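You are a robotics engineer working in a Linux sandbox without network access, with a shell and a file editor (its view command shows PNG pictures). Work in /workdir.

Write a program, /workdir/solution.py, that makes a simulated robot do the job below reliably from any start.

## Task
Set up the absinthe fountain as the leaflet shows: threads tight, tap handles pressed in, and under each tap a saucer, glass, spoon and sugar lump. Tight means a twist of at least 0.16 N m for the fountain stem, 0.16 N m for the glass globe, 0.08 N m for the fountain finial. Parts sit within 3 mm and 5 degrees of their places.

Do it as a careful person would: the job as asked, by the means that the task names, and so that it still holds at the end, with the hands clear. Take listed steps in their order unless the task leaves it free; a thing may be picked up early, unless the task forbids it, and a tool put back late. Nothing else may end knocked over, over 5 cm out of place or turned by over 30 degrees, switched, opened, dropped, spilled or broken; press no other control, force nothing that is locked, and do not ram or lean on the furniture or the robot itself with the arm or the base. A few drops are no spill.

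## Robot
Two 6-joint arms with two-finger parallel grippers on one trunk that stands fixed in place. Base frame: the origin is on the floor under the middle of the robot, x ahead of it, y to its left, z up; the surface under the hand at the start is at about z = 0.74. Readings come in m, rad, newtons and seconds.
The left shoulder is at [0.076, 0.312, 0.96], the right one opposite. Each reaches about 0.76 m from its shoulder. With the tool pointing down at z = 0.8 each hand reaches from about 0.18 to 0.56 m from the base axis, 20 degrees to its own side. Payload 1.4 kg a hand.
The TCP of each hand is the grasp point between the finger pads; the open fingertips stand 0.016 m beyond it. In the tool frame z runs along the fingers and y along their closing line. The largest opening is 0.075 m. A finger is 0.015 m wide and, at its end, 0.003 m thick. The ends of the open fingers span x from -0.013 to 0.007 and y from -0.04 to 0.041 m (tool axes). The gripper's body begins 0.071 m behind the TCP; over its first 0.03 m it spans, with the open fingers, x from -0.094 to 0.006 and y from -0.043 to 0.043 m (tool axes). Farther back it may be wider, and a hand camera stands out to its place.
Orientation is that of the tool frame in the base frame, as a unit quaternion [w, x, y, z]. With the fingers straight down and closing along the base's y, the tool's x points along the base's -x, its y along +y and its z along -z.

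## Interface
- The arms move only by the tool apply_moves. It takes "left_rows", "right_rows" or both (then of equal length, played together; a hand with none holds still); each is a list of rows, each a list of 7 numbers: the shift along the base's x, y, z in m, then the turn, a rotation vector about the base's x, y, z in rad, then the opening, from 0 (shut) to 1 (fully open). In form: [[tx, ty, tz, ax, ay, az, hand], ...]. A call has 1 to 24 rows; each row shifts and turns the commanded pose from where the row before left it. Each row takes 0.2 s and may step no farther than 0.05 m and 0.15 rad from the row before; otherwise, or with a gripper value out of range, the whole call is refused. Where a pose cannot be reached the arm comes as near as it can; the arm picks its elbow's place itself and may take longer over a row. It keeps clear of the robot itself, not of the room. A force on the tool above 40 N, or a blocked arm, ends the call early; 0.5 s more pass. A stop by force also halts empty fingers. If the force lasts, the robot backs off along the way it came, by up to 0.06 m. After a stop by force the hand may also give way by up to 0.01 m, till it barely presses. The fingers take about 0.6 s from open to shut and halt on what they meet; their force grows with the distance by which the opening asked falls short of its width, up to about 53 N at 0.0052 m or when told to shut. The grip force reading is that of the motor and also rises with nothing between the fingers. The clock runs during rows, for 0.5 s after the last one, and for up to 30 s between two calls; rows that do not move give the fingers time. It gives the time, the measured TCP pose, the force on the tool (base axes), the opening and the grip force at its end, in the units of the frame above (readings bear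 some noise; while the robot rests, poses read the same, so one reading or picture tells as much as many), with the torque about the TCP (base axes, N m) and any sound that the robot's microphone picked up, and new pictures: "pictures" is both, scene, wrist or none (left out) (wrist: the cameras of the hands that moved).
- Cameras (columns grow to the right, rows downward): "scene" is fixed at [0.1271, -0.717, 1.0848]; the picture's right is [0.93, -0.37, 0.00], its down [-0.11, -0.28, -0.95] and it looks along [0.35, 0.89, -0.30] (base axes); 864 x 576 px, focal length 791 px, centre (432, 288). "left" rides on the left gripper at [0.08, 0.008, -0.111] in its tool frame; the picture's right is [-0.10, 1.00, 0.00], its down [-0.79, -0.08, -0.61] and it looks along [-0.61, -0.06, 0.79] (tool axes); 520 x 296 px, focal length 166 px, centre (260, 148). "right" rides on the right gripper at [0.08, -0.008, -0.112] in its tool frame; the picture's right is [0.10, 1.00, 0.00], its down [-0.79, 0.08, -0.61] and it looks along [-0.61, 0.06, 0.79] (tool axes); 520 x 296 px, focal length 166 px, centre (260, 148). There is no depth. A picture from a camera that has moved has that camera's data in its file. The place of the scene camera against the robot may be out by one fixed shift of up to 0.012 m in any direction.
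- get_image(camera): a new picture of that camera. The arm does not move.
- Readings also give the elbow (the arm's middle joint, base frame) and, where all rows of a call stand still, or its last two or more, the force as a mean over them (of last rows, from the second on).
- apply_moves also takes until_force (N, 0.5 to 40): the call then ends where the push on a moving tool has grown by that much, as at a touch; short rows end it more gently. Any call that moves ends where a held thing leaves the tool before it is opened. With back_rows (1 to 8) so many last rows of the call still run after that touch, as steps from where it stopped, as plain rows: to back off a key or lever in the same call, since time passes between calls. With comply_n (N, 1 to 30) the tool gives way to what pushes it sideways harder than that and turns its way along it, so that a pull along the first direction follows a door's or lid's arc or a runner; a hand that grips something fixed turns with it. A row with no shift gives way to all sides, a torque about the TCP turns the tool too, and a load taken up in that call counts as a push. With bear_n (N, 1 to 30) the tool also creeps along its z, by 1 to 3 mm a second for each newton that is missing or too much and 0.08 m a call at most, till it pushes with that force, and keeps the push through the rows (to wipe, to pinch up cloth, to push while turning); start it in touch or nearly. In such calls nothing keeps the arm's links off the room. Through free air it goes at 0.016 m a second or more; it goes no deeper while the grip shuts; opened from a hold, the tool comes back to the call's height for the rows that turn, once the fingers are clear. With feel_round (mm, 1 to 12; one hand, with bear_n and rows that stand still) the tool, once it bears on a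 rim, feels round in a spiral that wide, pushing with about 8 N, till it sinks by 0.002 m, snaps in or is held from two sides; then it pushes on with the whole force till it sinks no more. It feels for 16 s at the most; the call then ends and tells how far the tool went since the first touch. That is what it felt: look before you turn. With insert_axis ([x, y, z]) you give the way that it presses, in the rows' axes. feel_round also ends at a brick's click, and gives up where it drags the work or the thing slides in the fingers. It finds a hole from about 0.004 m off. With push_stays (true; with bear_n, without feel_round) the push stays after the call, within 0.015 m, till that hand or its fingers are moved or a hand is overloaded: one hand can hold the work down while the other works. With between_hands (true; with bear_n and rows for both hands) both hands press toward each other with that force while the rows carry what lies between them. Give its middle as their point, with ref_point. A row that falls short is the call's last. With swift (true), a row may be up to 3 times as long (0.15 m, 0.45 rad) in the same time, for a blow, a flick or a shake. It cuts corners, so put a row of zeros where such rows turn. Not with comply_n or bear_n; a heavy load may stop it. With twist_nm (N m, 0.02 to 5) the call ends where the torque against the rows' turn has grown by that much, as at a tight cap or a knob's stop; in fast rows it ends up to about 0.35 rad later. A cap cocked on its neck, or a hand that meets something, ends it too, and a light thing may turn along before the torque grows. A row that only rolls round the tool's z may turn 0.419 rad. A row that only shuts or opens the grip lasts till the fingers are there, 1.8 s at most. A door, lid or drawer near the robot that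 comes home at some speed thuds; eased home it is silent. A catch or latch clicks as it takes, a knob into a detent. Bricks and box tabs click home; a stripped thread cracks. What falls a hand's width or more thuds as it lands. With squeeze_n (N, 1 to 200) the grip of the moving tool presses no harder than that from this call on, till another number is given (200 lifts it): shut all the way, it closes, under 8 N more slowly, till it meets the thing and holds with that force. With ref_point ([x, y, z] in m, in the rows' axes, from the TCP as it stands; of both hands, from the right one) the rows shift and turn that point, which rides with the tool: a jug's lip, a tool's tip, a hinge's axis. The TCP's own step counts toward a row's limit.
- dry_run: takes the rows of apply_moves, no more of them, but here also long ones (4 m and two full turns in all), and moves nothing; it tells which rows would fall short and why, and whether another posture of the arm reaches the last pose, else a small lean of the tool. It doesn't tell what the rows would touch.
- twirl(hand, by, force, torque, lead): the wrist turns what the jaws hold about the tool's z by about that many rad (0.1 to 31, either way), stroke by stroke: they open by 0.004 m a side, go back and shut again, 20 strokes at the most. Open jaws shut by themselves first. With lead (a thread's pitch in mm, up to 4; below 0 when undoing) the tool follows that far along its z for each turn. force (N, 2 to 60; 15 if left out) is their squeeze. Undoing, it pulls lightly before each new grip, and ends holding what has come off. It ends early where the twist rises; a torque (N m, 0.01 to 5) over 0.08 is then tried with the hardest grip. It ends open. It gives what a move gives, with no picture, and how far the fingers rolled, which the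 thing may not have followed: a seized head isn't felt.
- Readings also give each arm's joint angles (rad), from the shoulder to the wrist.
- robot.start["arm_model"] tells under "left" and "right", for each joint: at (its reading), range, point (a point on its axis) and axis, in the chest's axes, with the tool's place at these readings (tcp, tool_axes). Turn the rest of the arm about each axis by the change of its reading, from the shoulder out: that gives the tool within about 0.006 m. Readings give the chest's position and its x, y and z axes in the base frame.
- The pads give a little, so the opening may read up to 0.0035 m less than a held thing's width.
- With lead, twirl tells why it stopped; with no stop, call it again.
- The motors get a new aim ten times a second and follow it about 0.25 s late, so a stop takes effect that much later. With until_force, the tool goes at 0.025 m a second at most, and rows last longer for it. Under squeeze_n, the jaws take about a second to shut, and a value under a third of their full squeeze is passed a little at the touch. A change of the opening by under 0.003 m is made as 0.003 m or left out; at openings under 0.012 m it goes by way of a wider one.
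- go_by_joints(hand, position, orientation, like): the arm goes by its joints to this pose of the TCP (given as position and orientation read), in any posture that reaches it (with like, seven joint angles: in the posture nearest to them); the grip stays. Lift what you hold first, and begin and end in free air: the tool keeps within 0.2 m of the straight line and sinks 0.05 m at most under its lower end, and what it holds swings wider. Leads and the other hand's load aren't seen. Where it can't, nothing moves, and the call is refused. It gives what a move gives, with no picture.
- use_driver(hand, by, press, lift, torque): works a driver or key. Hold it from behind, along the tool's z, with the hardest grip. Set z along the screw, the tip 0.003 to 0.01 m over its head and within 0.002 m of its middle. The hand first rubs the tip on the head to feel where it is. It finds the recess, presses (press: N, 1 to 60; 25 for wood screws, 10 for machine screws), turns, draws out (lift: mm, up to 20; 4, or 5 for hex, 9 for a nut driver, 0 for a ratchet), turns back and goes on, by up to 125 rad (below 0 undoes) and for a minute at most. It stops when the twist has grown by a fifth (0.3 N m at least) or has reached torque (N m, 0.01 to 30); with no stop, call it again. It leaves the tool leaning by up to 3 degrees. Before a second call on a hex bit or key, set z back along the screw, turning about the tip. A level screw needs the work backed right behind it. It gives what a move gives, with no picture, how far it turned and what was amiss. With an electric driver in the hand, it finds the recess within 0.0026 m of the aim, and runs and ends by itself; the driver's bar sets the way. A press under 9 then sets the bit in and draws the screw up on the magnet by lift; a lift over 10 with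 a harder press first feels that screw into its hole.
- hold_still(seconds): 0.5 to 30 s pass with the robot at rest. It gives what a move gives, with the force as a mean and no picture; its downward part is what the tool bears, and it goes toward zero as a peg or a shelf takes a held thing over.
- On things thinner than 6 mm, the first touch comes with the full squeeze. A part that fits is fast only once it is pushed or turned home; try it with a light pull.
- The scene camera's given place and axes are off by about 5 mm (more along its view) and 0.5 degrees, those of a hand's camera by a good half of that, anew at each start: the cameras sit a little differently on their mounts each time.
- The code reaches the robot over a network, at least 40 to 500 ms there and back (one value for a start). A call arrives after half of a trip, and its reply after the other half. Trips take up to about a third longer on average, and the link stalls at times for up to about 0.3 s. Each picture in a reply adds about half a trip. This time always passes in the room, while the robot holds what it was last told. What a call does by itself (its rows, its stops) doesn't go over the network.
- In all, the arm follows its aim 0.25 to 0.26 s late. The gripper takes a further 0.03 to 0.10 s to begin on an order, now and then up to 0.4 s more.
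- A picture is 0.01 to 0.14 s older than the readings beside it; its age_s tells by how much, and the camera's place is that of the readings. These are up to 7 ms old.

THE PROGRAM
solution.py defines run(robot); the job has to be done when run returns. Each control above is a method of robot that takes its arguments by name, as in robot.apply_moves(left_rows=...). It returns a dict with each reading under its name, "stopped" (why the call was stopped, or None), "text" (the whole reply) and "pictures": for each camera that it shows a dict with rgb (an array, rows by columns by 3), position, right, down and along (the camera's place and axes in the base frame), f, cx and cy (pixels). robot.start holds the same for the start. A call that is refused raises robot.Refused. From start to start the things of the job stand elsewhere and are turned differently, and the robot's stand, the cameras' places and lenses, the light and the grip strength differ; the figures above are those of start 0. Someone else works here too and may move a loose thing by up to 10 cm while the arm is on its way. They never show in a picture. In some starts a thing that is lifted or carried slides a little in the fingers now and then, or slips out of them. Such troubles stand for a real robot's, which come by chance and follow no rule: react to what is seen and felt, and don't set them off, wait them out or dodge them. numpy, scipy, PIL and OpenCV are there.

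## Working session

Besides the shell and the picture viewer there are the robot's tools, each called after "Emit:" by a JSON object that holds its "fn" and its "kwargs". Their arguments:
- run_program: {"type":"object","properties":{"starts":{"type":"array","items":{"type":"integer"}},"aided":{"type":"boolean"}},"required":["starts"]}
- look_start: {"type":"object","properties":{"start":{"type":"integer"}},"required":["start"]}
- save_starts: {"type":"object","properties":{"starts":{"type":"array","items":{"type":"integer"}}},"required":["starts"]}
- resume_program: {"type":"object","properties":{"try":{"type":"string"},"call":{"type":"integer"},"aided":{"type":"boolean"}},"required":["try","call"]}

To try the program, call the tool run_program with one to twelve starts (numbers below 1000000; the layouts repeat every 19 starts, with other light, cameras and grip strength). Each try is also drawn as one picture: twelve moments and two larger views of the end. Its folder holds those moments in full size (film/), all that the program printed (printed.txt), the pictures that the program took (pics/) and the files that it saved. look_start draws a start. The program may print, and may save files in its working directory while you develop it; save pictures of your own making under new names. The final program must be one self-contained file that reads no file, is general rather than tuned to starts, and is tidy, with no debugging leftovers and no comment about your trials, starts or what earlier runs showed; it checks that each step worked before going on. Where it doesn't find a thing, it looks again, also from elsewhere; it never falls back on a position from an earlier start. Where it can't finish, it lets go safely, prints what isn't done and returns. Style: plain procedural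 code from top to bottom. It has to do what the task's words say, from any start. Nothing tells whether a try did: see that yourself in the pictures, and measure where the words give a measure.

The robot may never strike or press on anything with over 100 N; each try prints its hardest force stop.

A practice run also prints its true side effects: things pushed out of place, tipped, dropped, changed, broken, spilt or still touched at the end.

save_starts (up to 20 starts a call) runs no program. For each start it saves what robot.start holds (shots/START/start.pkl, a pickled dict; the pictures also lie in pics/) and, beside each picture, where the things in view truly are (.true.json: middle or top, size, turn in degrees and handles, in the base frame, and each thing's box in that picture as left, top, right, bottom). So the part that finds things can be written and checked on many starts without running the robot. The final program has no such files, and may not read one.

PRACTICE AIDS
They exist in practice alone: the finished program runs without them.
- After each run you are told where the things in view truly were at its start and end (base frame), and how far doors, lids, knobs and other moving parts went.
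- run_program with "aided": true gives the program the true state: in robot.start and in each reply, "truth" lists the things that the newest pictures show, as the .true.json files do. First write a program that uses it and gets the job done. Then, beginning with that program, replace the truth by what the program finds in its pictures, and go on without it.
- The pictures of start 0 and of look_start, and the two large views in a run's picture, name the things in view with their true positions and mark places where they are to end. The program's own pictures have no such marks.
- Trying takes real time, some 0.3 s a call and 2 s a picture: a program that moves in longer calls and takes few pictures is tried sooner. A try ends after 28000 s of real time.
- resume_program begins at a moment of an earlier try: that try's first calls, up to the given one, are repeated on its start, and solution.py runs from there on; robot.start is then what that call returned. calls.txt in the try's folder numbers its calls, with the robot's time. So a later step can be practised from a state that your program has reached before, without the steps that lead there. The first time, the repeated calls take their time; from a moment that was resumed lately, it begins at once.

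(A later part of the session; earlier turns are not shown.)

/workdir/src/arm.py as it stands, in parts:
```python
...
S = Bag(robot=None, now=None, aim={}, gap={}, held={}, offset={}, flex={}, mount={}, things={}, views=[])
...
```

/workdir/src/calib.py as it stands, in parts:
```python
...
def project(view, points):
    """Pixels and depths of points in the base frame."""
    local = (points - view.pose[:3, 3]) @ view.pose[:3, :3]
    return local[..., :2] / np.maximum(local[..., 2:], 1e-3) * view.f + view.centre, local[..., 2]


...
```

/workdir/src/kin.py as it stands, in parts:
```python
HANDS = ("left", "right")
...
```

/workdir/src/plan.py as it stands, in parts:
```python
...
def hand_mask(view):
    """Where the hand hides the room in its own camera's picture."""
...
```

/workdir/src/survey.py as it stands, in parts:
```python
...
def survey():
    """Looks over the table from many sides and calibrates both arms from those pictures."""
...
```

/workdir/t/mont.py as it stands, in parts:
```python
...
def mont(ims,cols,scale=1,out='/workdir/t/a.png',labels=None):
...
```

```bash
cd /workdir; cat src/head.py src/kin.py src/solid.py src/arm.py
```

```text
"""Sets up the absinthe fountain with two arms, guided by the hand cameras."""
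from types import SimpleNamespace as Bag

import cv2
import numpy as np
from scipy import sparse
from scipy.spatial.transform import Rotation

cv2.setNumThreads(1)
rad = np.radians
rng = np.random.default_rng(0)
HANDS = ("left", "right")
SIDE = {"left": 1.0, "right": -1.0}
JOINTS = [0, 1, 3, 4, 5, 6]
Q_LOW = np.array([-2.583, -1.535, 0.035, -1.535, 0.035, -2.059])
Q_HIGH = np.array([3.019, 2.059, 3.054, 1.535, 3.106, 2.059])
SHOULDER_Z = 0.96
UPPER, FORE_X, FORE_Z, WRIST, PALM, CRANK = 0.264, 0.245, 0.06, 0.074, 0.1663, 0.044
EX, EY, EZ = np.eye(3)


def unit(v):
    v = np.asarray(v, float)
    return v / np.maximum(np.linalg.norm(v, axis=-1, keepdims=True), 1e-12)


def rot(v):
    return Rotation.from_rotvec(v).as_matrix()


def rotvec(R):
    return Rotation.from_matrix(R).as_rotvec()


def pose(R=np.eye(3), p=(0, 0, 0)):
    R, p = np.asarray(R, float), np.asarray(p, float)
    T = np.zeros(np.broadcast_shapes(R.shape[:-2], p.shape[:-1]) + (4, 4))
    T[..., :3, :3], T[..., :3, 3], T[..., 3, 3] = R, p, 1
    return T


def inv(T):
    Rt = np.swapaxes(T[..., :3, :3], -1, -2)
    return pose(Rt, -(Rt @ T[..., :3, 3:])[..., 0])


def carry(T, pts):
    return np.asarray(pts) @ np.swapaxes(T[..., :3, :3], -1, -2) + T[..., None, :3, 3] if np.ndim(pts) > 1 else (T[..., :3, :3] @ pts) + T[..., :3, 3]


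def axis_turn(k, a):
    c, s = np.cos(a), np.sin(a)
    R = np.zeros(np.shape(a) + (3, 3))
    i, j = (k + 1) % 3, (k + 2) % 3
    R[..., k, k], R[..., i, i], R[..., j, j], R[..., i, j], R[..., j, i] = 1, c, c, -s, s
    return R


def links(hand, q):
    """Frames of the turret, upper arm, forearm, wrist, wrist yaw and tool for joint angles q."""
    q, s = np.asarray(q, float), SIDE[hand]
    A = pose(axis_turn(2, -s * q[..., 0]), (0.06, 0.3 * s, SHOULDER_Z))
    B = A @ pose(axis_turn(1, q[..., 1]), (0.02, 0, 0))
    C = B @ pose(axis_turn(1, q[..., 2] - np.pi / 2), (0, 0, UPPER))
    D = C @ pose(axis_turn(1, q[..., 3]), (FORE_X, 0, FORE_Z))
    E = D @ pose(axis_turn(2, s * (q[..., 4] - np.pi / 2)), (WRIST, 0, 0))
    F = E @ pose(axis_turn(0, -s * q[..., 5])) @ pose([[0, 0, 1], [0, 1, 0], [-1, 0, 0]], (PALM, 0, -CRANK))
    return A, B, C, D, E, F


def fk(hand, q):
    return links(hand, q)[5]


def ik(hand, T):
    """Joint angles for tool poses, and by how much (rad) they stay inside the limits."""
    s = SIDE[hand]
    x, z = T[..., :3, 0], T[..., :3, 2]
    w = T[..., :3, 3] - PALM * z - CRANK * x - (0.06, 0.3 * s, SHOULDER_Z)
    yaw = np.arctan2(w[..., 1], w[..., 0])
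    c, n = np.cos(yaw), np.sin(yaw)
    zr, zl = c * z[..., 0] + n * z[..., 1], c * z[..., 1] - n * z[..., 0]
    swing, pitch = np.arcsin(np.clip(zl, -1, 1)), np.arctan2(-z[..., 2], zr)
    pitch = np.where(pitch < -2.0, pitch + 2 * np.pi, pitch)
    r = np.hypot(w[..., 0], w[..., 1]) - 0.02 - WRIST * np.cos(pitch)
    h = w[..., 2] + WRIST * np.sin(pitch)
    fore = np.hypot(FORE_X, FORE_Z)
    bend = (r * r + h * h - UPPER ** 2 - fore ** 2) / (2 * UPPER * fore)
    elbow = np.arccos(np.clip(bend, -1, 1))
    q2 = np.arctan2(r, h) - np.arctan2(fore * np.sin(elbow), UPPER + fore * np.cos(elbow))
    q3 = elbow + np.arctan2(FORE_Z, FORE_X)
    E = axis_turn(2, yaw) @ axis_turn(1, pitch) @ axis_turn(2, swing)
    local = (np.swapaxes(E, -1, -2) @ x[..., None])[..., 0]
    roll = np.arctan2(local[..., 1], -local[..., 2])
    q = np.stack([-s * yaw, q2, q3, pitch - q2 - q3 + np.pi / 2, np.pi / 2 + s * swing, -s * roll], -1)
    room = np.minimum(q - Q_LOW, Q_HIGH - q).min(-1)
    return q, np.minimum(room, np.where(bend < 1, elbow, (1 - bend) * 10))


def tool_frame(z, y):
    z = unit(z)
    x = unit(np.cross(y, z))
    return np.stack([x, np.cross(z, x), np.broadcast_to(z, x.shape)], -1)


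def aim(azimuth, pitch, roll=0.0):
    """Tool orientation pointing along an azimuth, pitched below the level; roll 0 has the camera underneath."""
    return axis_turn(2, azimuth) @ axis_turn(1, np.asarray(pitch) + np.pi / 2) @ axis_turn(2, roll)
def lathe(profile, place=np.eye(4)):
    """A solid of revolution from its outline, given as (radius, height) in mm, counterclockwise."""
    outline = np.array(profile, float) / 1000
    low, cell = np.array([0, outline[:, 1].min() - 0.004]), 0.0004
    r, z = np.meshgrid(np.arange(0, outline[:, 0].max() + 0.004, cell), np.arange(low[1], outline[:, 1].max() + 0.004, cell),
                       indexing="ij")
    grid, distance, inside = np.stack([r, z], -1), np.full(r.shape, np.inf), np.zeros(r.shape, bool)
    for a, b in zip(outline, np.roll(outline, -1, 0)):
        if a[0] + b[0] > 0:
            along = np.clip((grid - a) @ (b - a) / ((b - a) @ (b - a)), 0, 1)
            distance = np.minimum(distance, np.linalg.norm(grid - a - along[..., None] * (b - a), axis=-1))
        if a[1] != b[1]:
            inside ^= ((a[1] > z) != (b[1] > z)) & (r < a[0] + (z - a[1]) * (b[0] - a[0]) / (b[1] - a[1]))
    top = outline.max(0)
    return Bag(outline=outline, place=place, table=np.float32(np.where(inside, -distance, distance)), low=low, cell=cell,
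               box=np.array([[-top[0], -top[0], outline[:, 1].min()], [top[0], top[0], top[1]]]))


def prism(corners, bottom, top, place=np.eye(4)):
    """A slab with a convex outline, given counterclockwise in mm."""
    corners = np.array(corners, float) / 1000
    normals = unit(np.roll(corners, -1, 0) - corners)[:, ::-1] * (1, -1)
    return Bag(outline=None, corners=corners, normals=normals, place=place,
               box=np.array([[*corners.min(0), bottom / 1000], [*corners.max(0), top / 1000]]))


def block(low, high, place=np.eye(4)):
    return prism([(low[0], low[1]), (high[0], low[1]), (high[0], high[1]), (low[0], high[1])], low[2], high[2], place)


def at(x=0, y=0, z=0, turn=(0, 0, 0)):
    """A pose from mm and a rotation vector in degrees."""
    return pose(rot(rad(turn)), np.array([x, y, z]) / 1000)


def piece_distance(piece, p):
    if piece.outline is None:
        side = (p[:, :2] @ piece.normals.T - (piece.corners * piece.normals).sum(1)).max(1)
        level = np.maximum(piece.box[0, 2] - p[:, 2], p[:, 2] - piece.box[1, 2])
        return np.hypot(np.maximum(side, 0), np.maximum(level, 0)) + np.minimum(np.maximum(side, level), 0)
    cells = (np.stack([np.hypot(p[:, 0], p[:, 1]), p[:, 2]], 1) - piece.low) / piece.cell
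    kept = np.clip(cells, 0, np.array(piece.table.shape) - 1)
    return np.hypot(np.linalg.norm(cells - kept, axis=1) * piece.cell, near := piece.table[tuple(np.rint(kept).astype(int).T)]) * np.sign(near + 1e-9)


def piece_points(piece, spacing=0.009):
    """Points spread over a piece's surface."""
    def along(corners):
        return np.concatenate([np.linspace(a, b, int(np.linalg.norm(b - a) / spacing) + 1, endpoint=False)
                               for a, b in zip(corners, np.roll(corners, -1, 0))])
    if piece.outline is None:
        ring = along(piece.corners)
        return np.concatenate([np.c_[ring, np.full(len(ring), z)] for z in piece.box[:, 2]])
    rings, last = [], np.full(2, np.inf)
    for r, z in along(piece.outline):
        if r > 0 and np.hypot(r - last[0], z - last[1]) > spacing / 2.5:
            a = np.linspace(0, 2 * np.pi, int(4 * r / spacing) + 5, endpoint=False) + len(rings)
            rings.append(np.c_[r * np.cos(a), r * np.sin(a), np.full(len(a), z)])
            last = (r, z)
    return np.concatenate(rings)


def shape(*pieces, **traits):
    corners = np.concatenate([carry(p.place, np.stack(np.meshgrid(*p.box.T), -1).reshape(-1, 3)) for p in pieces])
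    return Bag(pieces=pieces, corners=corners, centre=(corners.min(0) + corners.max(0)) / 2, points=None, **traits)


def surface(form):
    if form.points is None:
        form.points = np.concatenate([carry(p.place, piece_points(p)) for p in form.pieces])
    return form.points


def distance_to(thing, points, reach=0.1):
    """Signed distances from points to a thing; those beyond reach come back as reach."""
    corners = carry(thing.pose, thing.shape.corners)
    low, high = corners.min(0) - reach, corners.max(0) + reach
    near = np.nonzero((points[:, 1] > low[1]) & (points[:, 1] < high[1]) & (points[:, 2] < high[2]))[0]
    near = near[(points[near, 0] > low[0]) & (points[near, 0] < high[0]) & (points[near, 2] > low[2])]
    result = np.full(len(points), reach)
    if len(near):
        close = points[near]
        result[near] = np.minimum(reach, np.min([piece_distance(p, carry(inv(thing.pose @ p.place), close)) for p in thing.shape.pieces], 0))
    return result
STIFFNESS = np.array([80.0, 80.0, 80.0, 10.0, 10.0, 10.0])
STICTION = np.array([2.5, 3.5, 3.5, 3.5, 3.0, 2.5]) * 1e-3
LINK_MASSES = [(1, 1.47, (0, 0, 0.132)), (2, 0.98, (0.12, 0, 0.054)), (3, 0.47, (0.06, 0, 0)),
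               (4, 0.4, (0, 0, 0)), (5, 0.7, (-0.035, 0, -0.09))]
MAX_GAP = 0.075

S = Bag(robot=None, now=None, aim={}, gap={}, held={}, offset={}, flex={}, mount={}, things={}, views=[])


class Trouble(Exception):
    """A step did not go as planned and has to be tried again."""


def jacobian(hand, q, point=None):
    """Turn (first three rows) and shift of a point riding on the tool, for each joint."""
    frames, s = links(hand, q), SIDE[hand]
    point = frames[5][..., :3, 3] if point is None else point
    axes = np.stack([k * f[..., :3, i] for f, i, k in zip(frames, (2, 1, 1, 1, 2, 2), (-s, 1, 1, 1, s, -s))], -2)
    origins = np.stack([frames[k][..., :3, 3] for k in (0, 1, 2, 3, 4, 4)], -2)
    return np.swapaxes(np.concatenate([axes, np.cross(axes, point[..., None, :] - origins)], -1), -1, -2)


def own_torque(hand, q):
    frames, torque = links(hand, q), np.zeros(np.shape(q))
    for k, mass, centre in LINK_MASSES:
        torque[..., :k + 1] -= 9.81 * mass * jacobian(hand, q, carry(frames[k], np.array(centre, float)))[..., 5, :k + 1]
    return torque


def load_torque(hand, q):
    held = S.held[hand]
    if held is None:
        return np.zeros(np.shape(q))
    return -9.81 * held.mass * jacobian(hand, q, carry(fk(hand, q) @ held.in_hand, held.shape.centre))[..., 5, :]


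def bend(hand, q):
    """What the true joint angles have beyond the read ones."""
    return S.offset[hand] + S.flex[hand] * (own_torque(hand, q) + load_torque(hand, q))


def read_joints(hand):
    q = np.array(S.now[hand + "_joint angles"])[JOINTS]
    J = jacobian(hand, q)[3:]
    return q + J.T @ np.linalg.solve(J @ J.T + 0.05 * np.eye(3), S.now[hand + "_position"] - fk(hand, q)[:3, 3])


def joints(hand):
    q = read_joints(hand)
    return q + bend(hand, q)


def tool(hand):
    return fk(hand, joints(hand))


def gap(hand):
    return S.now[hand + "_finger_gap"]


def call(name, **arguments):
    S.now = getattr(S.robot, name)(**arguments)
    return S.now


def motor_aim(hand, q):
    """The joint command that holds the true joint angles q against the load."""
    read = q - bend(hand, q)
    return read - load_torque(hand, read) / STIFFNESS


def rows_to(hand, aims, gaps):
    T = np.concatenate([S.aim[hand][None], fk(hand, np.clip(aims, Q_LOW + 0.02, Q_HIGH - 0.02))])
    turns = rotvec(T[1:, :3, :3] @ np.swapaxes(T[:-1, :3, :3], 1, 2))
    return np.c_[np.diff(T[:, :3, 3], axis=0), turns, np.clip(np.broadcast_to(gaps, len(turns)) / MAX_GAP, 0, 1)], T[1:]


def send(hand, aims, gaps=None, **options):
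    """Plays a list of joint commands, one for each row; tells why it stopped early, if it did."""
    gaps = S.gap[hand] if gaps is None else np.asarray(gaps, float)
    rows, poses = rows_to(hand, np.atleast_2d(aims), gaps)
    call("apply_moves", **{hand + "_rows": rows.tolist()}, pictures="none", **options)
    S.aim[hand], S.gap[hand] = poses[-1], float(np.ravel(gaps)[-1])
    if S.now["stopped"] or "short" in S.now["text"]:
        S.aim[hand] = fk(hand, read_joints(hand))
        return S.now["stopped"] or "fell short"
    return None


def aimed(hand):
    return ik(hand, S.aim[hand])[0]


def follow(hand, path, speed=1.0, **options):
    """Moves through true joint angles, easing in and out; speed 1 is about 0.17 m a second."""
    path = np.concatenate([aimed(hand)[None], motor_aim(hand, np.atleast_2d(path))])
    fine = np.concatenate([np.linspace(a, b, 12, endpoint=False) for a, b in zip(path, path[1:])] + [path[-1:]])
    T = fk(hand, fine)
    turn = np.linalg.norm(rotvec(T[1:, :3, :3] @ np.swapaxes(T[:-1, :3, :3], 1, 2)), axis=1)
    cost = np.maximum(np.linalg.norm(np.diff(T[:, :3, 3], axis=0), axis=1) / 0.034, turn / 0.135)
    far = np.r_[0, np.cumsum(np.maximum(cost, np.abs(np.diff(fine, axis=0)).max(1) / 0.16) + 1e-9)] / speed
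    legs = int(np.ceil(far[-1] / 21))
    for leg in range(legs):
        count = int(np.ceil(far[-1] / legs)) + 2
        pace = np.minimum(1, np.minimum(np.arange(1, count + 1), np.arange(count, 0, -1)) / 2.5)
        at = (leg + np.cumsum(pace) / pace.sum()) * far[-1] / legs
        aims = np.stack([np.interp(at, far, fine[:, j]) for j in range(6)], 1)
        step = np.diff(np.r_[aimed(hand)[None], aims], axis=0)
        stopped = send(hand, aims + STICTION * np.tanh(np.cumsum(step[::-1], 0)[::-1] / 0.004) * (speed < 0.6), **options)
        if stopped:
            return stopped
    return None
```

```bash
cd /workdir; cat src/calib.py src/plan.py src/survey.py; cat t/mk.py t/dev.py t/ex4.py
```

```text
CAMERA_AXES = [[-0.0976, 0.9952, 0.0], [-0.7868, -0.0772, -0.6123], [-0.6094, -0.0598, 0.7906]]
CAMERA_PLACE = (0.080, 0.0079, -0.1115)
USUAL_FLEX = rad([0.0, 0.042, 0.025, 0.32, 0.62, 0.35])


def nominal_mount(hand):
    s = SIDE[hand]
    u, _, vt = np.linalg.svd(np.array(CAMERA_AXES).T * [[s, 1, 1], [1, s, s], [s, 1, 1]])
    return pose(u @ vt, np.multiply(CAMERA_PLACE, (1, s, 1)))


def snap(hand):
    """A new picture of a hand's camera, with all that is needed to place it."""
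    picture = S.robot.get_image(camera=hand)["pictures"][hand]
    q = read_joints(hand)
    view = Bag(hand=hand, rgb=np.asarray(picture["rgb"], np.uint8), f=picture["f"], read=q, gap=gap(hand),
               centre=np.array([picture["cx"], picture["cy"]]) - 0.5, torque=own_torque(hand, q) + load_torque(hand, q))
    place_view(view)
    return view


def place_view(view, play=0.0):
    view.q = view.read + S.offset[view.hand] + S.flex[view.hand] * view.torque + play
    view.tool = fk(view.hand, view.q)
    view.pose = view.tool @ S.mount[view.hand]


def project(view, points):
    """Pixels and depths of points in the base frame."""
    local = (points - view.pose[:3, 3]) @ view.pose[:3, :3]
    return local[..., :2] / np.maximum(local[..., 2:], 1e-3) * view.f + view.centre, local[..., 2]


def camera_rays(view, pixels):
    return unit(np.concatenate([(pixels - view.centre) / view.f, np.ones(np.shape(pixels)[:-1] + (1,))], -1))


def describe(view):
    grey = (255 * (cv2.cvtColor(view.rgb, cv2.COLOR_RGB2GRAY) / 255) ** 0.7).astype(np.uint8)
    sift = cv2.SIFT_create(900, contrastThreshold=0.015, enable_precise_upscale=True)
    spots, looks = sift.detectAndCompute(grey, cv2.erode(np.uint8(~hand_mask(view)), np.ones((9, 9))))
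    view.spots = camera_rays(view, np.array([k.pt for k in spots]))
    view.sizes = np.array([k.size for k in spots])
    view.looks = np.sqrt(looks / looks.sum(1, keepdims=True))


def match_views(views):
    """Pairs of like spots, as rows of view, spot, view, spot."""
    pairs = []
    for i, a in enumerate(views):
        for j, b in enumerate(views[:i]):
            likeness = a.looks @ b.looks.T
            best = likeness.argmax(1)
            top = np.partition(likeness, -2, 1)[:, -2:]
            ia = np.nonzero((1 - top[:, 1] < 0.62 * (1 - top[:, 0])) & (likeness.argmax(0)[best] == np.arange(len(best))))[0]
            pairs.append(np.c_[np.full(len(ia), i), ia, np.full(len(ia), j), best[ia]])
    return np.concatenate(pairs)


def ray_miss(a, b, base):
    return (np.cross(a, b) * base).sum(1) / np.sqrt((np.cross(base, a) ** 2 + np.cross(base, b) ** 2).sum(1) + 1e-7)


def calibrate(views, pairs, mount_terms=None):
    """Finds joint offsets, joint flex and camera mounts that make the rays of matched spots meet."""
    count = len(views)
    first = np.cumsum([0] + [len(v.spots) for v in views])
    spots, sizes = np.concatenate([v.spots for v in views]), np.concatenate([v.sizes for v in views])
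    ia, ib = first[pairs[:, 0]] + pairs[:, 1], first[pairs[:, 2]] + pairs[:, 3]
    uses = np.bincount(np.r_[ia, ib])
    noise = (0.25 + 0.035 * (sizes[ia] + sizes[ib])) / views[0].f * np.sqrt(spots[ia, 2] * spots[ib, 2])
    spread = np.r_[np.tile(np.r_[rad([1.0, 0.3, 0.3, 3, 3, 3]), 0.2 * USUAL_FLEX + 1e-6, [rad(0.3)] * 3, 0.003, 0.003, 0.005], 2),
                   np.tile(rad([0.04, 0.04, 0.05, 0.08, 0.08, 0.08]), count)]
    x = np.zeros(len(spread))
    for k, hand in enumerate(HANDS):
        change = inv(nominal_mount(hand)) @ S.mount[hand]
        x[18 * k:18 * k + 18] = np.r_[S.offset[hand], S.flex[hand] - USUAL_FLEX, rotvec(change[:3, :3]), change[:3, 3]]
    for tolerance in [40, 30, 20, 15, 10, 7, 5, 4, 3, 2, 2, 2, 2, 2, 0]:
        for k, hand in enumerate(HANDS):
            own = x[18 * k:18 * k + 18]
            S.offset[hand], S.flex[hand] = own[:6].copy(), USUAL_FLEX + own[6:12]
            S.mount[hand] = nominal_mount(hand) @ pose(rot(own[12:15]), own[15:])
        chain = np.zeros((count, 6, len(x)))
        for i, v in enumerate(views):
            place_view(v, x[36 + 6 * i:42 + 6 * i])
            J, k = jacobian(v.hand, v.q, v.pose[:3, 3]), 18 * HANDS.index(v.hand)
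            chain[i, :, k:k + 18] = np.c_[J, J * v.torque, np.kron(np.eye(2), v.pose[:3, :3])]
            chain[i, :, 36 + 6 * i:42 + 6 * i] = J
        poses = np.array([v.pose for v in views])
        a = np.einsum("nij,nj->ni", poses[pairs[:, 0], :3, :3], spots[ia])
        b = np.einsum("nij,nj->ni", poses[pairs[:, 2], :3, :3], spots[ib])
        base = poses[pairs[:, 0], :3, 3] - poses[pairs[:, 2], :3, 3]
        miss = ray_miss(a, b, base)
        if tolerance == 0:
            break
        shifts = np.stack([ray_miss(a, b, base + 1e-6 * e) - miss for e in np.eye(3)], 1) * 1e6
        turns_a = np.stack([ray_miss(a + 1e-6 * np.cross(e, a), b, base) - miss for e in np.eye(3)], 1) * 1e6
        turns_b = -turns_a - np.cross(base, shifts)
        weight = 1 / (1 + (miss / noise / tolerance) ** 2) / noise / np.sqrt((uses[ia] + uses[ib]) / 2) / max(1, tolerance / 6)
        columns = np.c_[6 * pairs[:, :1] + np.arange(6), 6 * pairs[:, 2:3] + np.arange(6)]
        J = sparse.csr_matrix(((np.c_[turns_a, shifts, turns_b, -shifts] * weight[:, None]).ravel(), columns.ravel(),
                               12 * np.arange(len(miss) + 1)), shape=(len(miss), 6 * count))
        chain = chain.reshape(6 * count, -1)
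        H = chain.T @ (J.T @ J).toarray() @ chain + np.diag(spread ** -2.0)
        g = chain.T @ (J.T @ (miss * weight)) + x / spread ** 2
        for k, hand in enumerate(HANDS):
            if mount_terms:
                span = slice(18 * k + 12, 18 * k + 18)
                information, measured = mount_terms[hand]
                H[span, span] += information
                g[span] += information @ (x[span] - measured)
        x -= np.linalg.solve(H, g)
    S.calibration = Bag(x=x, doubt=np.linalg.inv(H)[:36, :36])
    return np.abs(miss) < 2.5 * noise
FINGER_LAYERS = [(14.5, -9, 3), (10.5, -12, 4), (6, -16, 5), (0.5, -21, 6.5), (-6, -27, 8.5), (-14, -35, 11),
                 (-24, -44, 14), (-36, -58, 18), (-53, -94, 24)]
FINGER_BALLS = np.array([(x, thick / 2, z, thick / 2) for z, back, thick in FINGER_LAYERS
                         for x in np.linspace(6 - thick / 2, back + thick / 2, 5 if z > -50 else 6)]) / 1000
PALM_BALLS = np.array([(x, y, -81, 15) for x in (-9, -32, -56, -79) for y in (-32, -11, 11, 32)]
                      + [(-44, 0, z, 32) for z in (-110, -135, -160)] + [(-82, 0, -105, 16)]
                      + [(x, 0, -120, 8) for x in (0, 20, 40, 60)]) / 1000
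ARM_BALLS = [(1, [(0, 0, z, 0.045) for z in (0.08, 0.14, 0.2)] + [(0, 0, UPPER, 0.058)]),
             (2, [(x, 0, FORE_Z, 0.043) for x in (0.05, 0.1, 0.15, 0.2)] + [(FORE_X, 0, FORE_Z, 0.047)]),
             (3, [(0.035, 0, 0.02, 0.04), (WRIST, 0, 0.055, 0.04), (WRIST, 0, 0.005, 0.04)])]
ARM_COUNT = sum(len(balls) for _, balls in ARM_BALLS)


def hand_balls(hand, opening):
    """Balls (x, y, z, radius) that fill the gripper and its camera, in the tool frame."""
    finger = FINGER_BALLS + (0, opening / 2, 0, 0)
    return np.concatenate([finger, finger * (1, -1, 1, 1), PALM_BALLS, [(0.088, 0.008 * SIDE[hand], -0.121, 0.021)]])


def arm_balls(hand, q, opening):
    frames = links(hand, q)
    groups = [(k, np.array(balls)) for k, balls in ARM_BALLS] + [(5, hand_balls(hand, opening))]
    return np.concatenate([carry(frames[k], b[:, :3]) for k, b in groups], -2), np.concatenate([b[:, 3] for _, b in groups])


def other(hand):
    return HANDS[hand == "left"]


def world_pose(thing):
    return thing.pose if thing.hand is None else tool(thing.hand) @ thing.in_hand


def room_for(points, radii, skip=(), cap=0.04):
    """Least distance from each row of balls to the things in the room."""
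    flat = points.reshape(-1, 3)
    least = np.full(len(flat), np.inf)
    for name, thing in S.things.items():
        if name not in skip:
            least = np.minimum(least, distance_to(thing, flat, cap + radii.max()))
    return np.minimum((least.reshape(points.shape[:-1]) - radii).min(-1), cap)


def room_between(points, radii, others, other_radii, cap=0.04):
    flat = points.reshape(-1, 3)
    least = np.full(len(flat), np.inf)
    near = np.nonzero(((flat > others.min(0) - 0.15) & (flat < others.max(0) + 0.15)).all(1))[0]
    for part in np.array_split(near, len(near) // 8000 + 1):
        square = (flat[part] ** 2).sum(1)[:, None] + (others ** 2).sum(1) - 2 * flat[part] @ others.T
        least[part] = (np.sqrt(np.maximum(square, 0)) - other_radii).min(1)
    return np.minimum((least.reshape(points.shape[:-1]) - radii).min(-1), cap)


def clearance(hand, q, opening=None, skip=(), load=True, partner=True):
    """Room left round an arm and what it holds, for each row of true joint angles."""
    q, held = np.atleast_2d(q), S.held[hand]
    points, radii = arm_balls(hand, q, S.gap[hand] if opening is None else opening)
    skip = tuple(skip) + ((held.name,) if held else ())
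    result = room_for(points, radii, skip)
    own = points[:, ARM_COUNT:]
    base = np.array([0.06, 0.3 * SIDE[hand]])
    result = np.minimum(result, (np.linalg.norm(own[..., :2] - base, axis=-1) - radii[ARM_COUNT:] - 0.05).min(1))
    result = np.minimum(result, (own[..., 0] - radii[ARM_COUNT:] - np.where(own[..., 2] < 0.87, 0.14, 0.09)).min(1))
    cargo = carry(fk(hand, q) @ held.in_hand, surface(held.shape)) if held and load else None
    if cargo is not None:
        result = np.minimum(result, room_for(cargo, np.zeros(1), skip))
        result = np.minimum(result, cargo[..., 0].min(1) - 0.14)
    if partner:
        others = arm_balls(other(hand), joints(other(hand)), S.gap[other(hand)])
        result = np.minimum(result, room_between(points, radii, *others))
        if cargo is not None:
            result = np.minimum(result, room_between(cargo[:, ::3], 0.002, *others))
    return result


def limit_room(hand, q):
    """How far (rad) the motors stay inside their limits for true joint angles."""
    read = q - S.offset[hand]
    return np.minimum(read - Q_LOW, Q_HIGH - read).min(-1)


def solve(hand, T):
    """True joint angles for true tool poses, with the room that the limits leave (below 0: out of reach)."""
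    q, inside = ik(hand, T)
    stretch = np.where(inside < np.minimum(q - Q_LOW, Q_HIGH - q).min(-1), inside, 1.0)
    return q, np.minimum(limit_room(hand, q) - 0.03, np.minimum(stretch, q[..., 2] - 0.36))


def between(a, b, step=0.012):
    count = int(np.abs(b - a) @ [0.55, 0.6, 0.45, 0.28, 0.2, 0.13] / step) + 2
    return np.linspace(a, b, count)


def route(hand, goal, margin=0.02, skip=()):
    """A path of joint angles from where the arm is to the goal that keeps clear of everything known."""
    start = joints(hand)
    ends = fk(hand, np.array([start, goal]))[:, :3, 3]
    tight = np.minimum(clearance(hand, [start, goal], skip=skip) - 0.002, margin)

    def free(a, b):
        line = between(a, b)
        for q in (line[len(line) // 8::4], line):
            away = np.linalg.norm(fk(hand, q)[:, None, :3, 3] - ends, axis=-1) + 0.05 * np.abs(q[:, None] - [start, goal]).max(-1)
            if (clearance(hand, q, skip=skip) < np.minimum((tight + 0.15 * away).min(1), margin)).any():
                return False
        return True

    if free(start, goal):
        return np.array([goal])
    trees = [[(start, None)], [(goal, None)]]
    for turn in range(400):
        grown, facing = trees[turn % 2], trees[1 - turn % 2]
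        seed = grown[rng.integers(len(grown))][0] if turn % 4 < 2 or turn < 12 else (start + goal) / 2
        T = fk(hand, seed)
        scatter = rng.choice([0.3, 1.0, 2.0])
        shift = rng.normal(size=3) * 0.03 * scatter + rng.uniform(0, 0.1) * EZ - rng.uniform(0, 0.08) * T[:3, 2]
        q, inside = solve(hand, pose(rot(rng.normal(size=3) * 0.15 * scatter) @ T[:3, :3], T[:3, 3] + shift))
        if inside < 0 or clearance(hand, q, skip=skip)[0] < min(tight.min() + 0.003, margin):
            continue
        k = int(np.argmin([len(between(node, q)) for node, _ in grown]))
        if not free(grown[k][0], q):
            continue
        grown.append((q, grown[k]))
        for link in sorted(facing, key=lambda node: len(between(node[0], q)))[:2]:
            if free(q, link[0]):
                halves = [[], []]
                for half, node in zip(halves, (grown[-1], link) if turn % 2 == 0 else (link, grown[-1])):
                    while node:
                        half.append(node[0])
                        node = node[1]
                path = halves[0][::-1] + halves[1]
                for i in range(len(path) - 2, 0, -1):
                    if free(path[i - 1], path[i + 1]):
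                        del path[i]
                return np.array(path[1:])
    raise Trouble(f"no clear way for the {hand} arm")


def travel(hand, goal, speed=1.0, margin=0.02, skip=()):
    """Moves by a clear route to true joint angles."""
    stopped = follow(hand, route(hand, goal, margin, skip), speed)
    note_load(hand)
    if stopped and np.linalg.norm(tool(hand)[:3, 3] - fk(hand, goal)[:3, 3]) > 0.02:
        raise Trouble(f"the {hand} arm was held up: {stopped}")


def note_load(hand):
    if S.held[hand]:
        S.held[hand].pose = tool(hand) @ S.held[hand].in_hand


def add_thing(name, form, place):
    S.things[name] = Bag(name=name, shape=form, pose=place, hand=None, in_hand=None, mass=getattr(form, "mass", 0.0))
    return S.things[name]


def set_gap(hand, opening, **options):
    send(hand, aimed(hand), opening, **options)


def hand_mask(view):
    """Where the hand hides the room in its own camera's picture."""
    mask = np.zeros(view.rgb.shape[:2], np.uint8)
    balls = hand_balls(view.hand, view.gap)[:-5]
    pixels, depth = project(view, carry(view.tool, balls[:, :3]))
    for (u, v), d, r in zip(pixels, depth, balls[:, 3]):
        cv2.circle(mask, (int(u), int(v)), int((r + 0.003) / d * view.f * 1.1), 1, -1)
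    return mask > 0
TABLE_Z = 0.74
SURVEY = {
    "left": [(0.32, 0.40, 0.93, 10, 100, 10), (0.34, 0.50, 0.95, -50, 90, -40), (0.42, 0.61, 0.95, -30, 50, -30),
             (0.40, 0.68, 0.94, 30, 70, 20), (0.45, 0.58, 0.94, 40, 60, -20), (0.32, 0.58, 1.15, 10, 50, 60),
             (0.38, 0.56, 0.93, -10, 40, -10), (0.30, 0.49, 0.93, -10, 55, -70), (0.45, 0.30, 0.93, 30, 45, -40),
             (0.45, 0.33, 0.93, -60, 90, 50), (0.45, 0.11, 0.93, -60, 45, 20), (0.35, 0.11, 0.93, 0, 65, -10),
             (0.35, 0.19, 1.15, 0, 50, 50), (0.36, 0.15, 0.93, 40, 35, 70), (0.42, 0.10, 0.93, -60, 90, -50)],
    "right": [(0.34, -0.35, 0.95, 90, 85, 60), (0.40, -0.38, 0.93, 60, 40, 20), (0.45, -0.28, 0.93, 70, 95, -50),
              (0.41, -0.01, 1.15, 50, 55, -100), (0.39, 0.11, 0.93, 60, 75, -70), (0.43, 0.15, 1.05, 20, 35, -50),
              (0.38, 0.10, 0.93, 60, 40, -100), (0.40, -0.02, 0.93, 40, 70, 20), (0.29, 0.01, 0.95, -40, 90, -30),
              (0.37, 0.11, 0.93, 50, 75, 50), (0.36, -0.03, 0.95, 10, 45, 70), (0.40, -0.20, 0.93, 50, 40, 60),
              (0.46, -0.10, 0.93, 0, 62, 0), (0.46, -0.26, 0.93, 0, 62, 0), (0.33, -0.22, 0.93, 0, 85, 0)]}


def rest_joints(hand):
    return solve(hand, pose(aim(rad(35) * SIDE[hand], rad(75)), (0.27, 0.47 * SIDE[hand], 1.03)))[0]


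def park(hand):
    if np.abs(joints(hand) - rest_joints(hand)).max() > 0.1:
        travel(hand, rest_joints(hand))


def begin(robot):
    S.robot, S.now, S.things, S.views = robot, robot.start, {}, []
    for hand in HANDS:
        S.offset[hand], S.flex[hand], S.mount[hand] = np.zeros(6), USUAL_FLEX.copy(), nominal_mount(hand)
        S.held[hand], S.gap[hand], S.aim[hand] = None, gap(hand), fk(hand, read_joints(hand))
    add_thing("table", shape(block((150, -1500, 0), (1500, 1500, 1000 * TABLE_Z))), np.eye(4))
    add_thing("unknown", shape(block((200, -1500, 700), (1500, 1500, 885)), block((560, -1500, 700), (1500, 1500, 1020))), np.eye(4))


def survey():
    """Looks over the table from many sides and calibrates both arms from those pictures."""
    park("right")
    for hand in HANDS:
        for k, (x, y, z, *angles) in enumerate(SURVEY[hand]):
            S.gap[hand] = MAX_GAP * (k % 2)
            travel(hand, solve(hand, pose(aim(*rad(angles)), (x, y, z)))[0], 1.05, 0.012)
            send(hand, [aimed(hand)] * 2)
            S.views.append(snap(hand))
            describe(S.views[-1])
        park(hand)
    S.pairs = match_views(S.views)
    S.pairs = S.pairs[calibrate(S.views, S.pairs)]
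import sys
parts=["import os\nos.environ['OPENBLAS_NUM_THREADS']='1'\n"]+[open(f'/workdir/src/{m}.py').read().strip('\n') for m in open('/workdir/src/ORDER').read().split()]
parts+=[open('/workdir/t/'+f).read() for f in sys.argv[1:]]
open('/workdir/solution.py','w').write('\n\n\n'.join(parts)+'\n')
import os
os.environ['OPENBLAS_NUM_THREADS']='1'
import sys,pickle,time,glob,json
sys.path.insert(0,'/workdir/t')
for _m in open('/workdir/src/ORDER').read().split():
    exec(compile(open(f'/workdir/src/{_m}.py').read(),f'/workdir/src/{_m}.py','exec'))
from mont import mont
np.set_printoptions(precision=3,suppress=True,linewidth=200)
def reset():
    for h in HANDS: S.offset[h]=np.zeros(6);S.flex[h]=USUAL_FLEX.copy();S.mount[h]=nominal_mount(h);S.held[h]=None
import pickle,time
def run(robot):
    np.set_printoptions(precision=3,suppress=True,linewidth=200)
    begin(robot);t=time.process_time()
    survey();print('cpu',time.process_time()-t,S.now['clock'],len(S.pairs))
    sc=np.r_[[57.3]*15,[1000]*3];print(S.calibration.x[:36].reshape(2,18)*sc);print(np.sqrt(np.diag(S.calibration.doubt)).reshape(2,18)*sc)
    sp=robot.get_image(camera='scene')
    pickle.dump(dict(views=S.views,pairs=S.pairs,offset=S.offset,flex=S.flex,mount=S.mount,cal=S.calibration,scene=sp['pictures']['scene'],now=S.now,aim=S.aim,gap=S.gap),open('survey.pkl','wb'))
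```

View /workdir/start0/pics/000_scene.png

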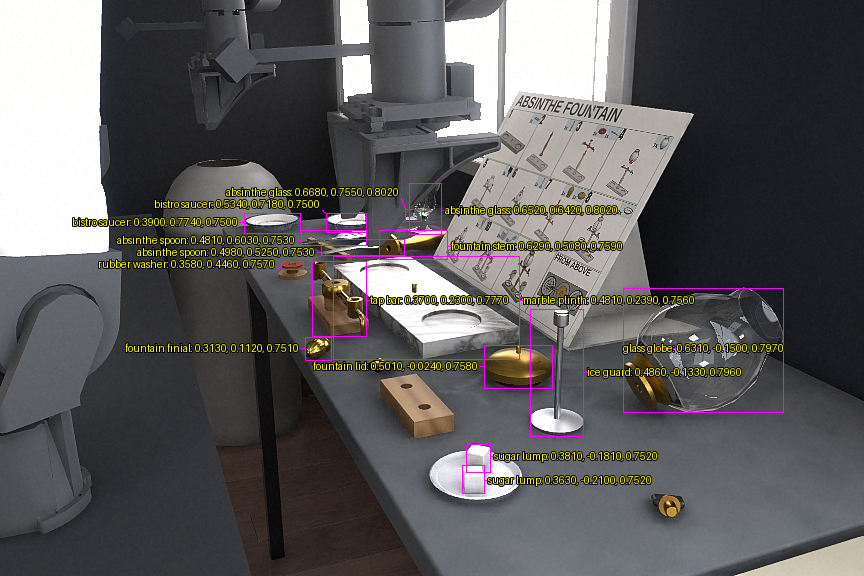

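```bash
cd /workdir; cat t/mont.py; cat t/tr.py; ls runs/006_start0 runs/006_start0/* | head -60; cat shots/0/pics/*scene*.true.json | head -80
```

```text
import sys,pickle,cv2,numpy as np
def mont(ims,cols,scale=1,out='/workdir/t/a.png',labels=None):
    ims=[cv2.resize(np.ascontiguousarray(i),None,fx=scale,fy=scale,interpolation=cv2.INTER_CUBIC) if scale!=1 else np.ascontiguousarray(i) for i in ims]
    h=max(i.shape[0] for i in ims);w=max(i.shape[1] for i in ims);rows=-(-len(ims)//cols)
    W=np.zeros((rows*h,cols*w,3),np.uint8)
    for k,i in enumerate(ims):
        i=i.copy()
        if labels is not None: cv2.putText(i,str(labels[k]),(3,14),0,.5,(255,255,0),1)
        W[k//cols*h:k//cols*h+i.shape[0],k%cols*w:k%cols*w+i.shape[1]]=i
    cv2.imwrite(out,W[...,::-1])
import json,glob,pickle,collections
T=collections.defaultdict(list)
for i in range(19):
    seen=set()
    for c in ['scene','left','right']:
        for t in json.load(open(f'shots/{i}/pics/000_{c}.true.json'))['things']:
            k=(t['name'],tuple(t['centre']))
            if k in seen: continue
            seen.add(k); T[t['name']].append((i,t))
for n,l in T.items():
    print(n,len(l),l[0][1]['size'], {k for _,t in l for k in t})
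    print('  '+' | '.join(f"{i}: {t['centre'][0]:.3f},{t['centre'][1]:.3f},{t['centre'][2]:.3f} y{t['yaw']:.0f}"+(f" t{t['tilt']}" if t['tilt'] else '') for i,t in l))
for i in range(19):
    s=pickle.load(open(f'shots/{i}/start.pkl','rb'))
    print(i,s['left_position'],s['right_position'],s['chest position'],s['pictures']['scene']['position'],s['pictures']['scene']['f'],s['pictures']['left']['f'],s['pictures']['right']['f'],s['pictures']['left']['rgb'].shape)
runs/006_start0/calls.txt
runs/006_start0/film.png
runs/006_start0/printed.txt
runs/006_start0/solution.py
runs/006_start0/survey.pkl

runs/006_start0:
calls.txt
film
film.png
pics
printed.txt
solution.py
survey.pkl

runs/006_start0/film:
00_0s.png
01_12s.png
02_24s.png
03_39s.png
04_52s.png
05_67s.png
06_79s.png
07_89s.png
08_102s.png
09_123s.png
10_137s.png
11_138s.png

runs/006_start0/pics:
000_left.json
000_left.png
000_right.json
000_right.png
000_scene.json
000_scene.png
005_left.json
005_left.png
008_left.json
008_left.png
012_left.json
012_left.png
015_left.json
015_left.png
019_left.json
019_left.png
023_left.json
023_left.png
026_left.json
026_left.png
031_left.json
031_left.png
034_left.json
034_left.png
040_left.json
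040_left.png
044_left.json
044_left.png
047_left.json
047_left.png
{"time_s": 0.0, "things": [{"name": "marble plinth", "centre": [0.481, 0.239, 0.756], "size": [0.35, 0.125, 0.033], "yaw": -88.0, "tilt": 0, "foot_top_z": [0.74, 0.773], "box": [333, 256, 519, 359]}, {"name": "tap bar", "centre": [0.37, 0.23, 0.777], "size": [0.242, 0.036, 0.034], "yaw": -90.0, "tilt": 0, "foot_top_z": [0.76, 0.794], "box": [312, 261, 366, 336]}, {"name": "rubber washer", "centre": [0.358, 0.446, 0.757], "size": [0.032, 0.032, 0.003], "yaw": -112.0, "tilt": 0, "foot_top_z": [0.756, 0.759], "box": [281, 261, 303, 269]}, {"name": "ice guard", "centre": [0.486, -0.133, 0.796], "size": [0.05, 0.05, 0.113], "yaw": -138.0, "tilt": 0, "foot_top_z": [0.74, 0.853], "box": [530, 309, 583, 436]}, {"name": "fountain lid", "centre": [0.501, -0.024, 0.758], "size": [0.073, 0.073, 0.037], "yaw": -90.0, "tilt": 0, "foot_top_z": [0.74, 0.777], "box": [484, 345, 552, 388]}, {"name": "bistro saucer", "centre": [0.39, 0.774, 0.75], "size": [0.104, 0.101, 0.02], "yaw": 50.0, "tilt": 0, "foot_top_z": [0.74, 0.76], "box": [244, 213, 300, 233]}, {"name": "absinthe glass", "centre": [0.652, 0.642, 0.802], "size": [0.07, 0.068, 0.125], "yaw": 125.0, "tilt": 0, "foot_top_z": [0.74, 0.865], "box": [409, 183, 441, 234]}, {"name": "absinthe spoon", "centre": [0.481, 0.603, 0.753], "size": [0.16, 0.042, 0.002], "yaw": -168.0, "tilt": 0, "foot_top_z": [0.752, 0.754], "box": [301, 230, 366, 245]}, {"name": "sugar lump", "centre": [0.381, -0.181, 0.752], "size": [0.016, 0.016, 0.016], "yaw": -136.0, "tilt": 0, "foot_top_z": [0.744, 0.76], "box": [466, 444, 490, 472]}, {"name": "bistro saucer", "centre": [0.534, 0.718, 0.75], "size": [0.104, 0.101, 0.02], "yaw": -86.0, "tilt": 0, "foot_top_z": [0.74, 0.76], "box": [326, 213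, 366, 232]}, {"name": "absinthe glass", "centre": [0.668, 0.755, 0.802], "size": [0.07, 0.068, 0.125], "yaw": 88.0, "tilt": 0, "foot_top_z": [0.74, 0.865], "box": [405, 209, 421, 221]}, {"name": "absinthe spoon", "centre": [0.498, 0.525, 0.753], "size": [0.16, 0.042, 0.002], "yaw": -168.0, "tilt": 0, "foot_top_z": [0.752, 0.754], "box": [321, 239, 404, 255]}, {"name": "sugar lump", "centre": [0.363, -0.21, 0.752], "size": [0.016, 0.016, 0.016], "yaw": -106.0, "tilt": 0, "foot_top_z": [0.744, 0.76], "box": [462, 465, 484, 493]}, {"name": "fountain stem", "centre": [0.629, 0.508, 0.759], "size": [0.046, 0.046, 0.24], "yaw": 24.0, "tilt": 92, "foot_top_z": [0.731, 0.786], "box": [379, 230, 447, 259]}, {"name": "glass globe", "centre": [0.631, -0.15, 0.797], "size": [0.112, 0.109, 0.14], "yaw": 84.0, "tilt": 66, "foot_top_z": [0.718, 0.875], "box": [623, 288, 783, 412]}, {"name": "fountain finial", "centre": [0.313, 0.112, 0.751], "size": [0.022, 0.022, 0.033], "yaw": 42.0, "tilt": 90, "foot_top_z": [0.74, 0.762], "box": [305, 337, 331, 360]}]}
```

```bash
cd /workdir; cat >> t/dev.py <<'EOF'
def truth(start):
    out={}
    for c in ['scene','left','right']:
        for t in json.load(open(f'/workdir/shots/{start%19}/pics/000_{c}.true.json'))['things']:
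            out[(t['name'],tuple(t['centre']))]=t
    return list(out.values())
def load(start,run='006'):
    d=pickle.load(open(f'/workdir/runs/{run}_start{start}/survey.pkl','rb'))
    S.offset,S.flex,S.mount,S.views,S.now,S.aim,S.gap=d['offset'],d['flex'],d['mount'],d['views'],d['now'],d['aim'],d['gap']
    S.held={h:None for h in HANDS};S.things={};S.calibration=d['cal'];S.pairs=d['pairs']
    return d
EOF
cat > t/v1.py <<'EOF'
exec(open('/workdir/t/dev.py').read())
st=int(sys.argv[1]);load(st)
ims=[]
for k in map(int,sys.argv[2:]):
    v=S.views[k]
    im=cv2.resize(v.rgb,None,fx=1.5,fy=1.5,interpolation=cv2.INTER_CUBIC)
    for t in truth(st):
        p=np.array(t['centre'],float);p[2]=t['foot_top_z'][1] if not t['tilt'] else p[2]
        u,d=project(v,p)
        if d>0.02: cv2.circle(im,tuple(np.int32(((u+.5)*1.5-.5)*16)),16,(0,255,0),-1,cv2.LINE_AA,4)
    ims.append(im[::-1,::-1])
mont(ims,2,labels=sys.argv[2:])
EOF
python3 t/v1.py 0 3 4 9 25 27 28
```

```text
(no output)
```

View /workdir/t/a.png

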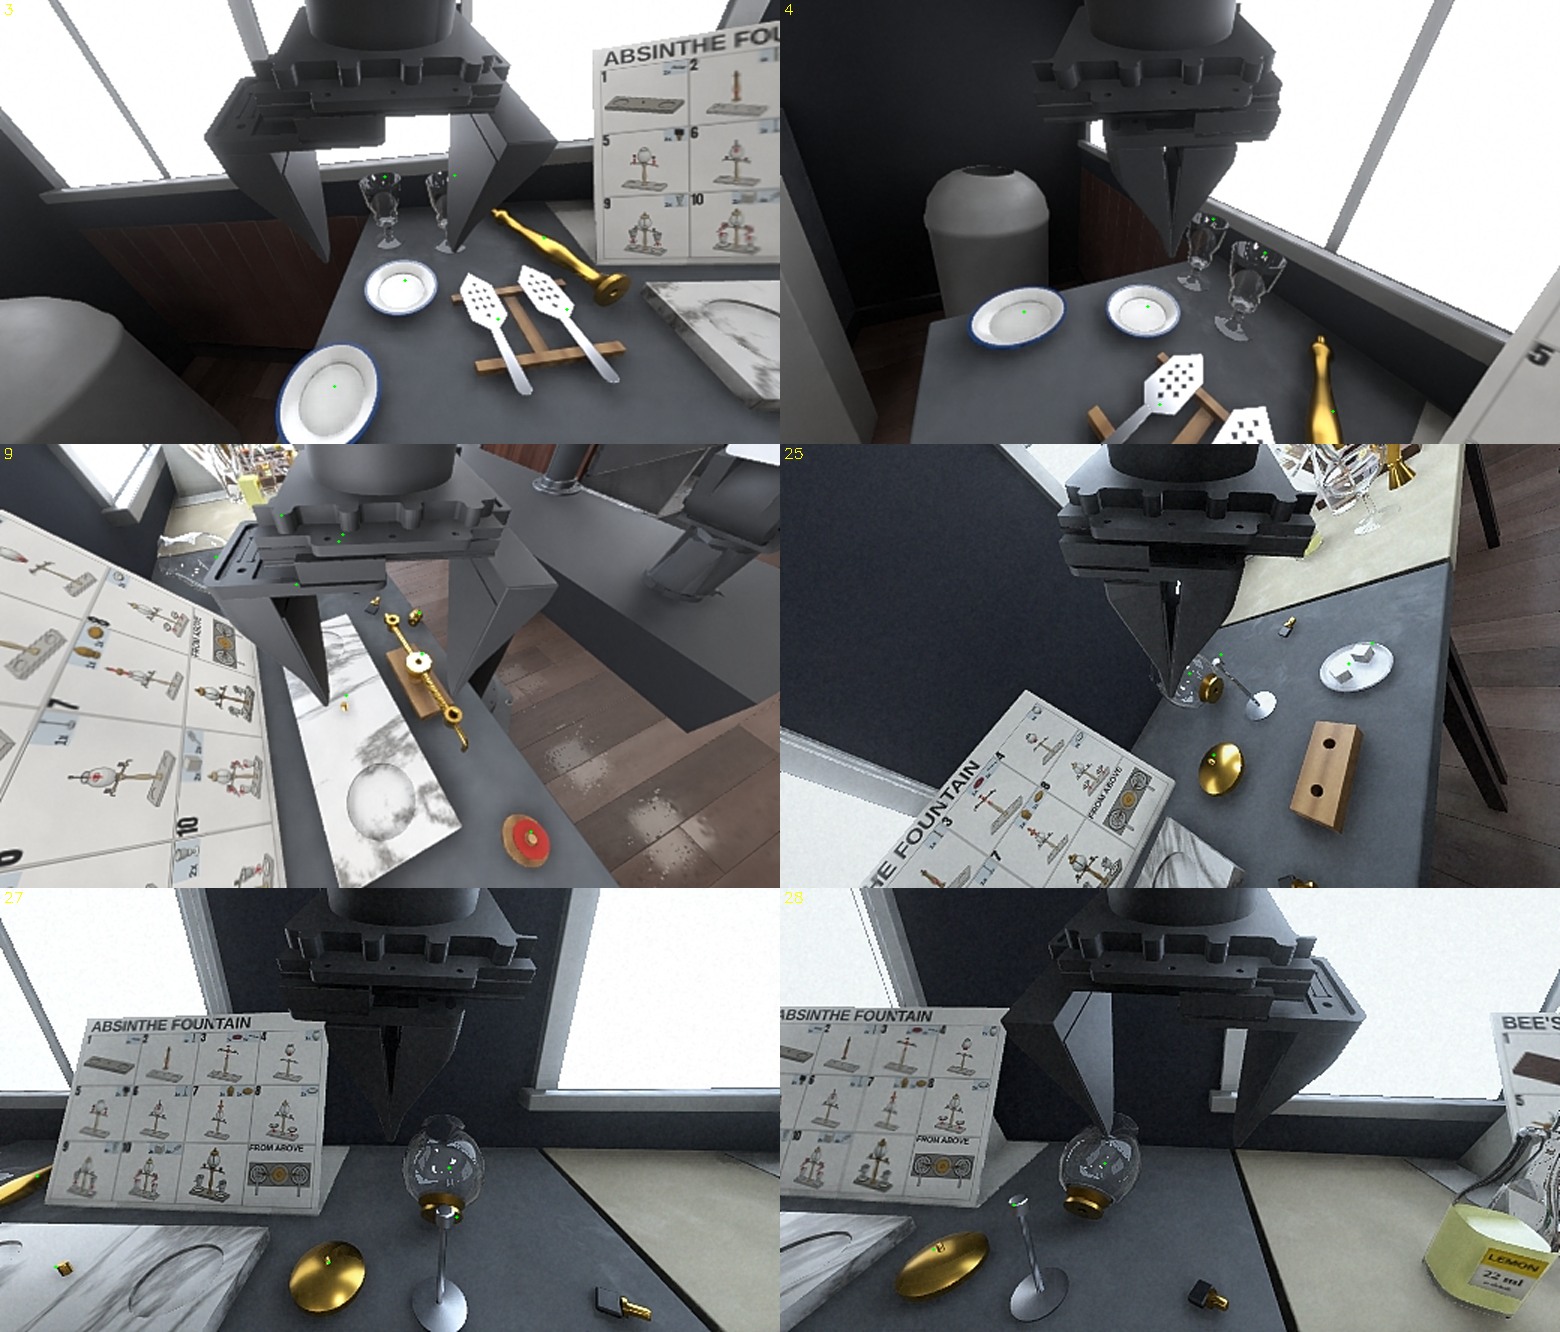

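```bash
cd /workdir; cat > t/v2.py <<'EOF'
exec(open('/workdir/t/dev.py').read())
st=int(sys.argv[1]);load(st)
ims=[];lab=[]
for name in sys.argv[2:]:
  for t in truth(st):
    if name not in t['name']: continue
    p=np.array(t['centre'],float);p[2]=t['foot_top_z'][1] if not t['tilt'] else p[2]
    for k,v in enumerate(S.views):
        u,d=project(v,p)
        if 0.03<d<0.33 and 12<u[0]<508 and 12<u[1]<284 and not hand_mask(v)[int(u[1]),int(u[0])]:
            s=d/v.f; sc=s/0.0003
            M=np.array([[-sc,0,64+sc*u[0]],[0,-sc,64+sc*u[1]]])
            im=cv2.warpAffine(v.rgb,M,(128,128),flags=cv2.INTER_CUBIC)
            cv2.circle(im,(64,64),2,(0,255,0),-1)
            ims.append(im);lab.append(f'{k} {d:.2f}')
mont(ims,12,labels=lab)
EOF
python3 t/v2.py 0 plinth guard lid washer
```

```text
(no output)
```

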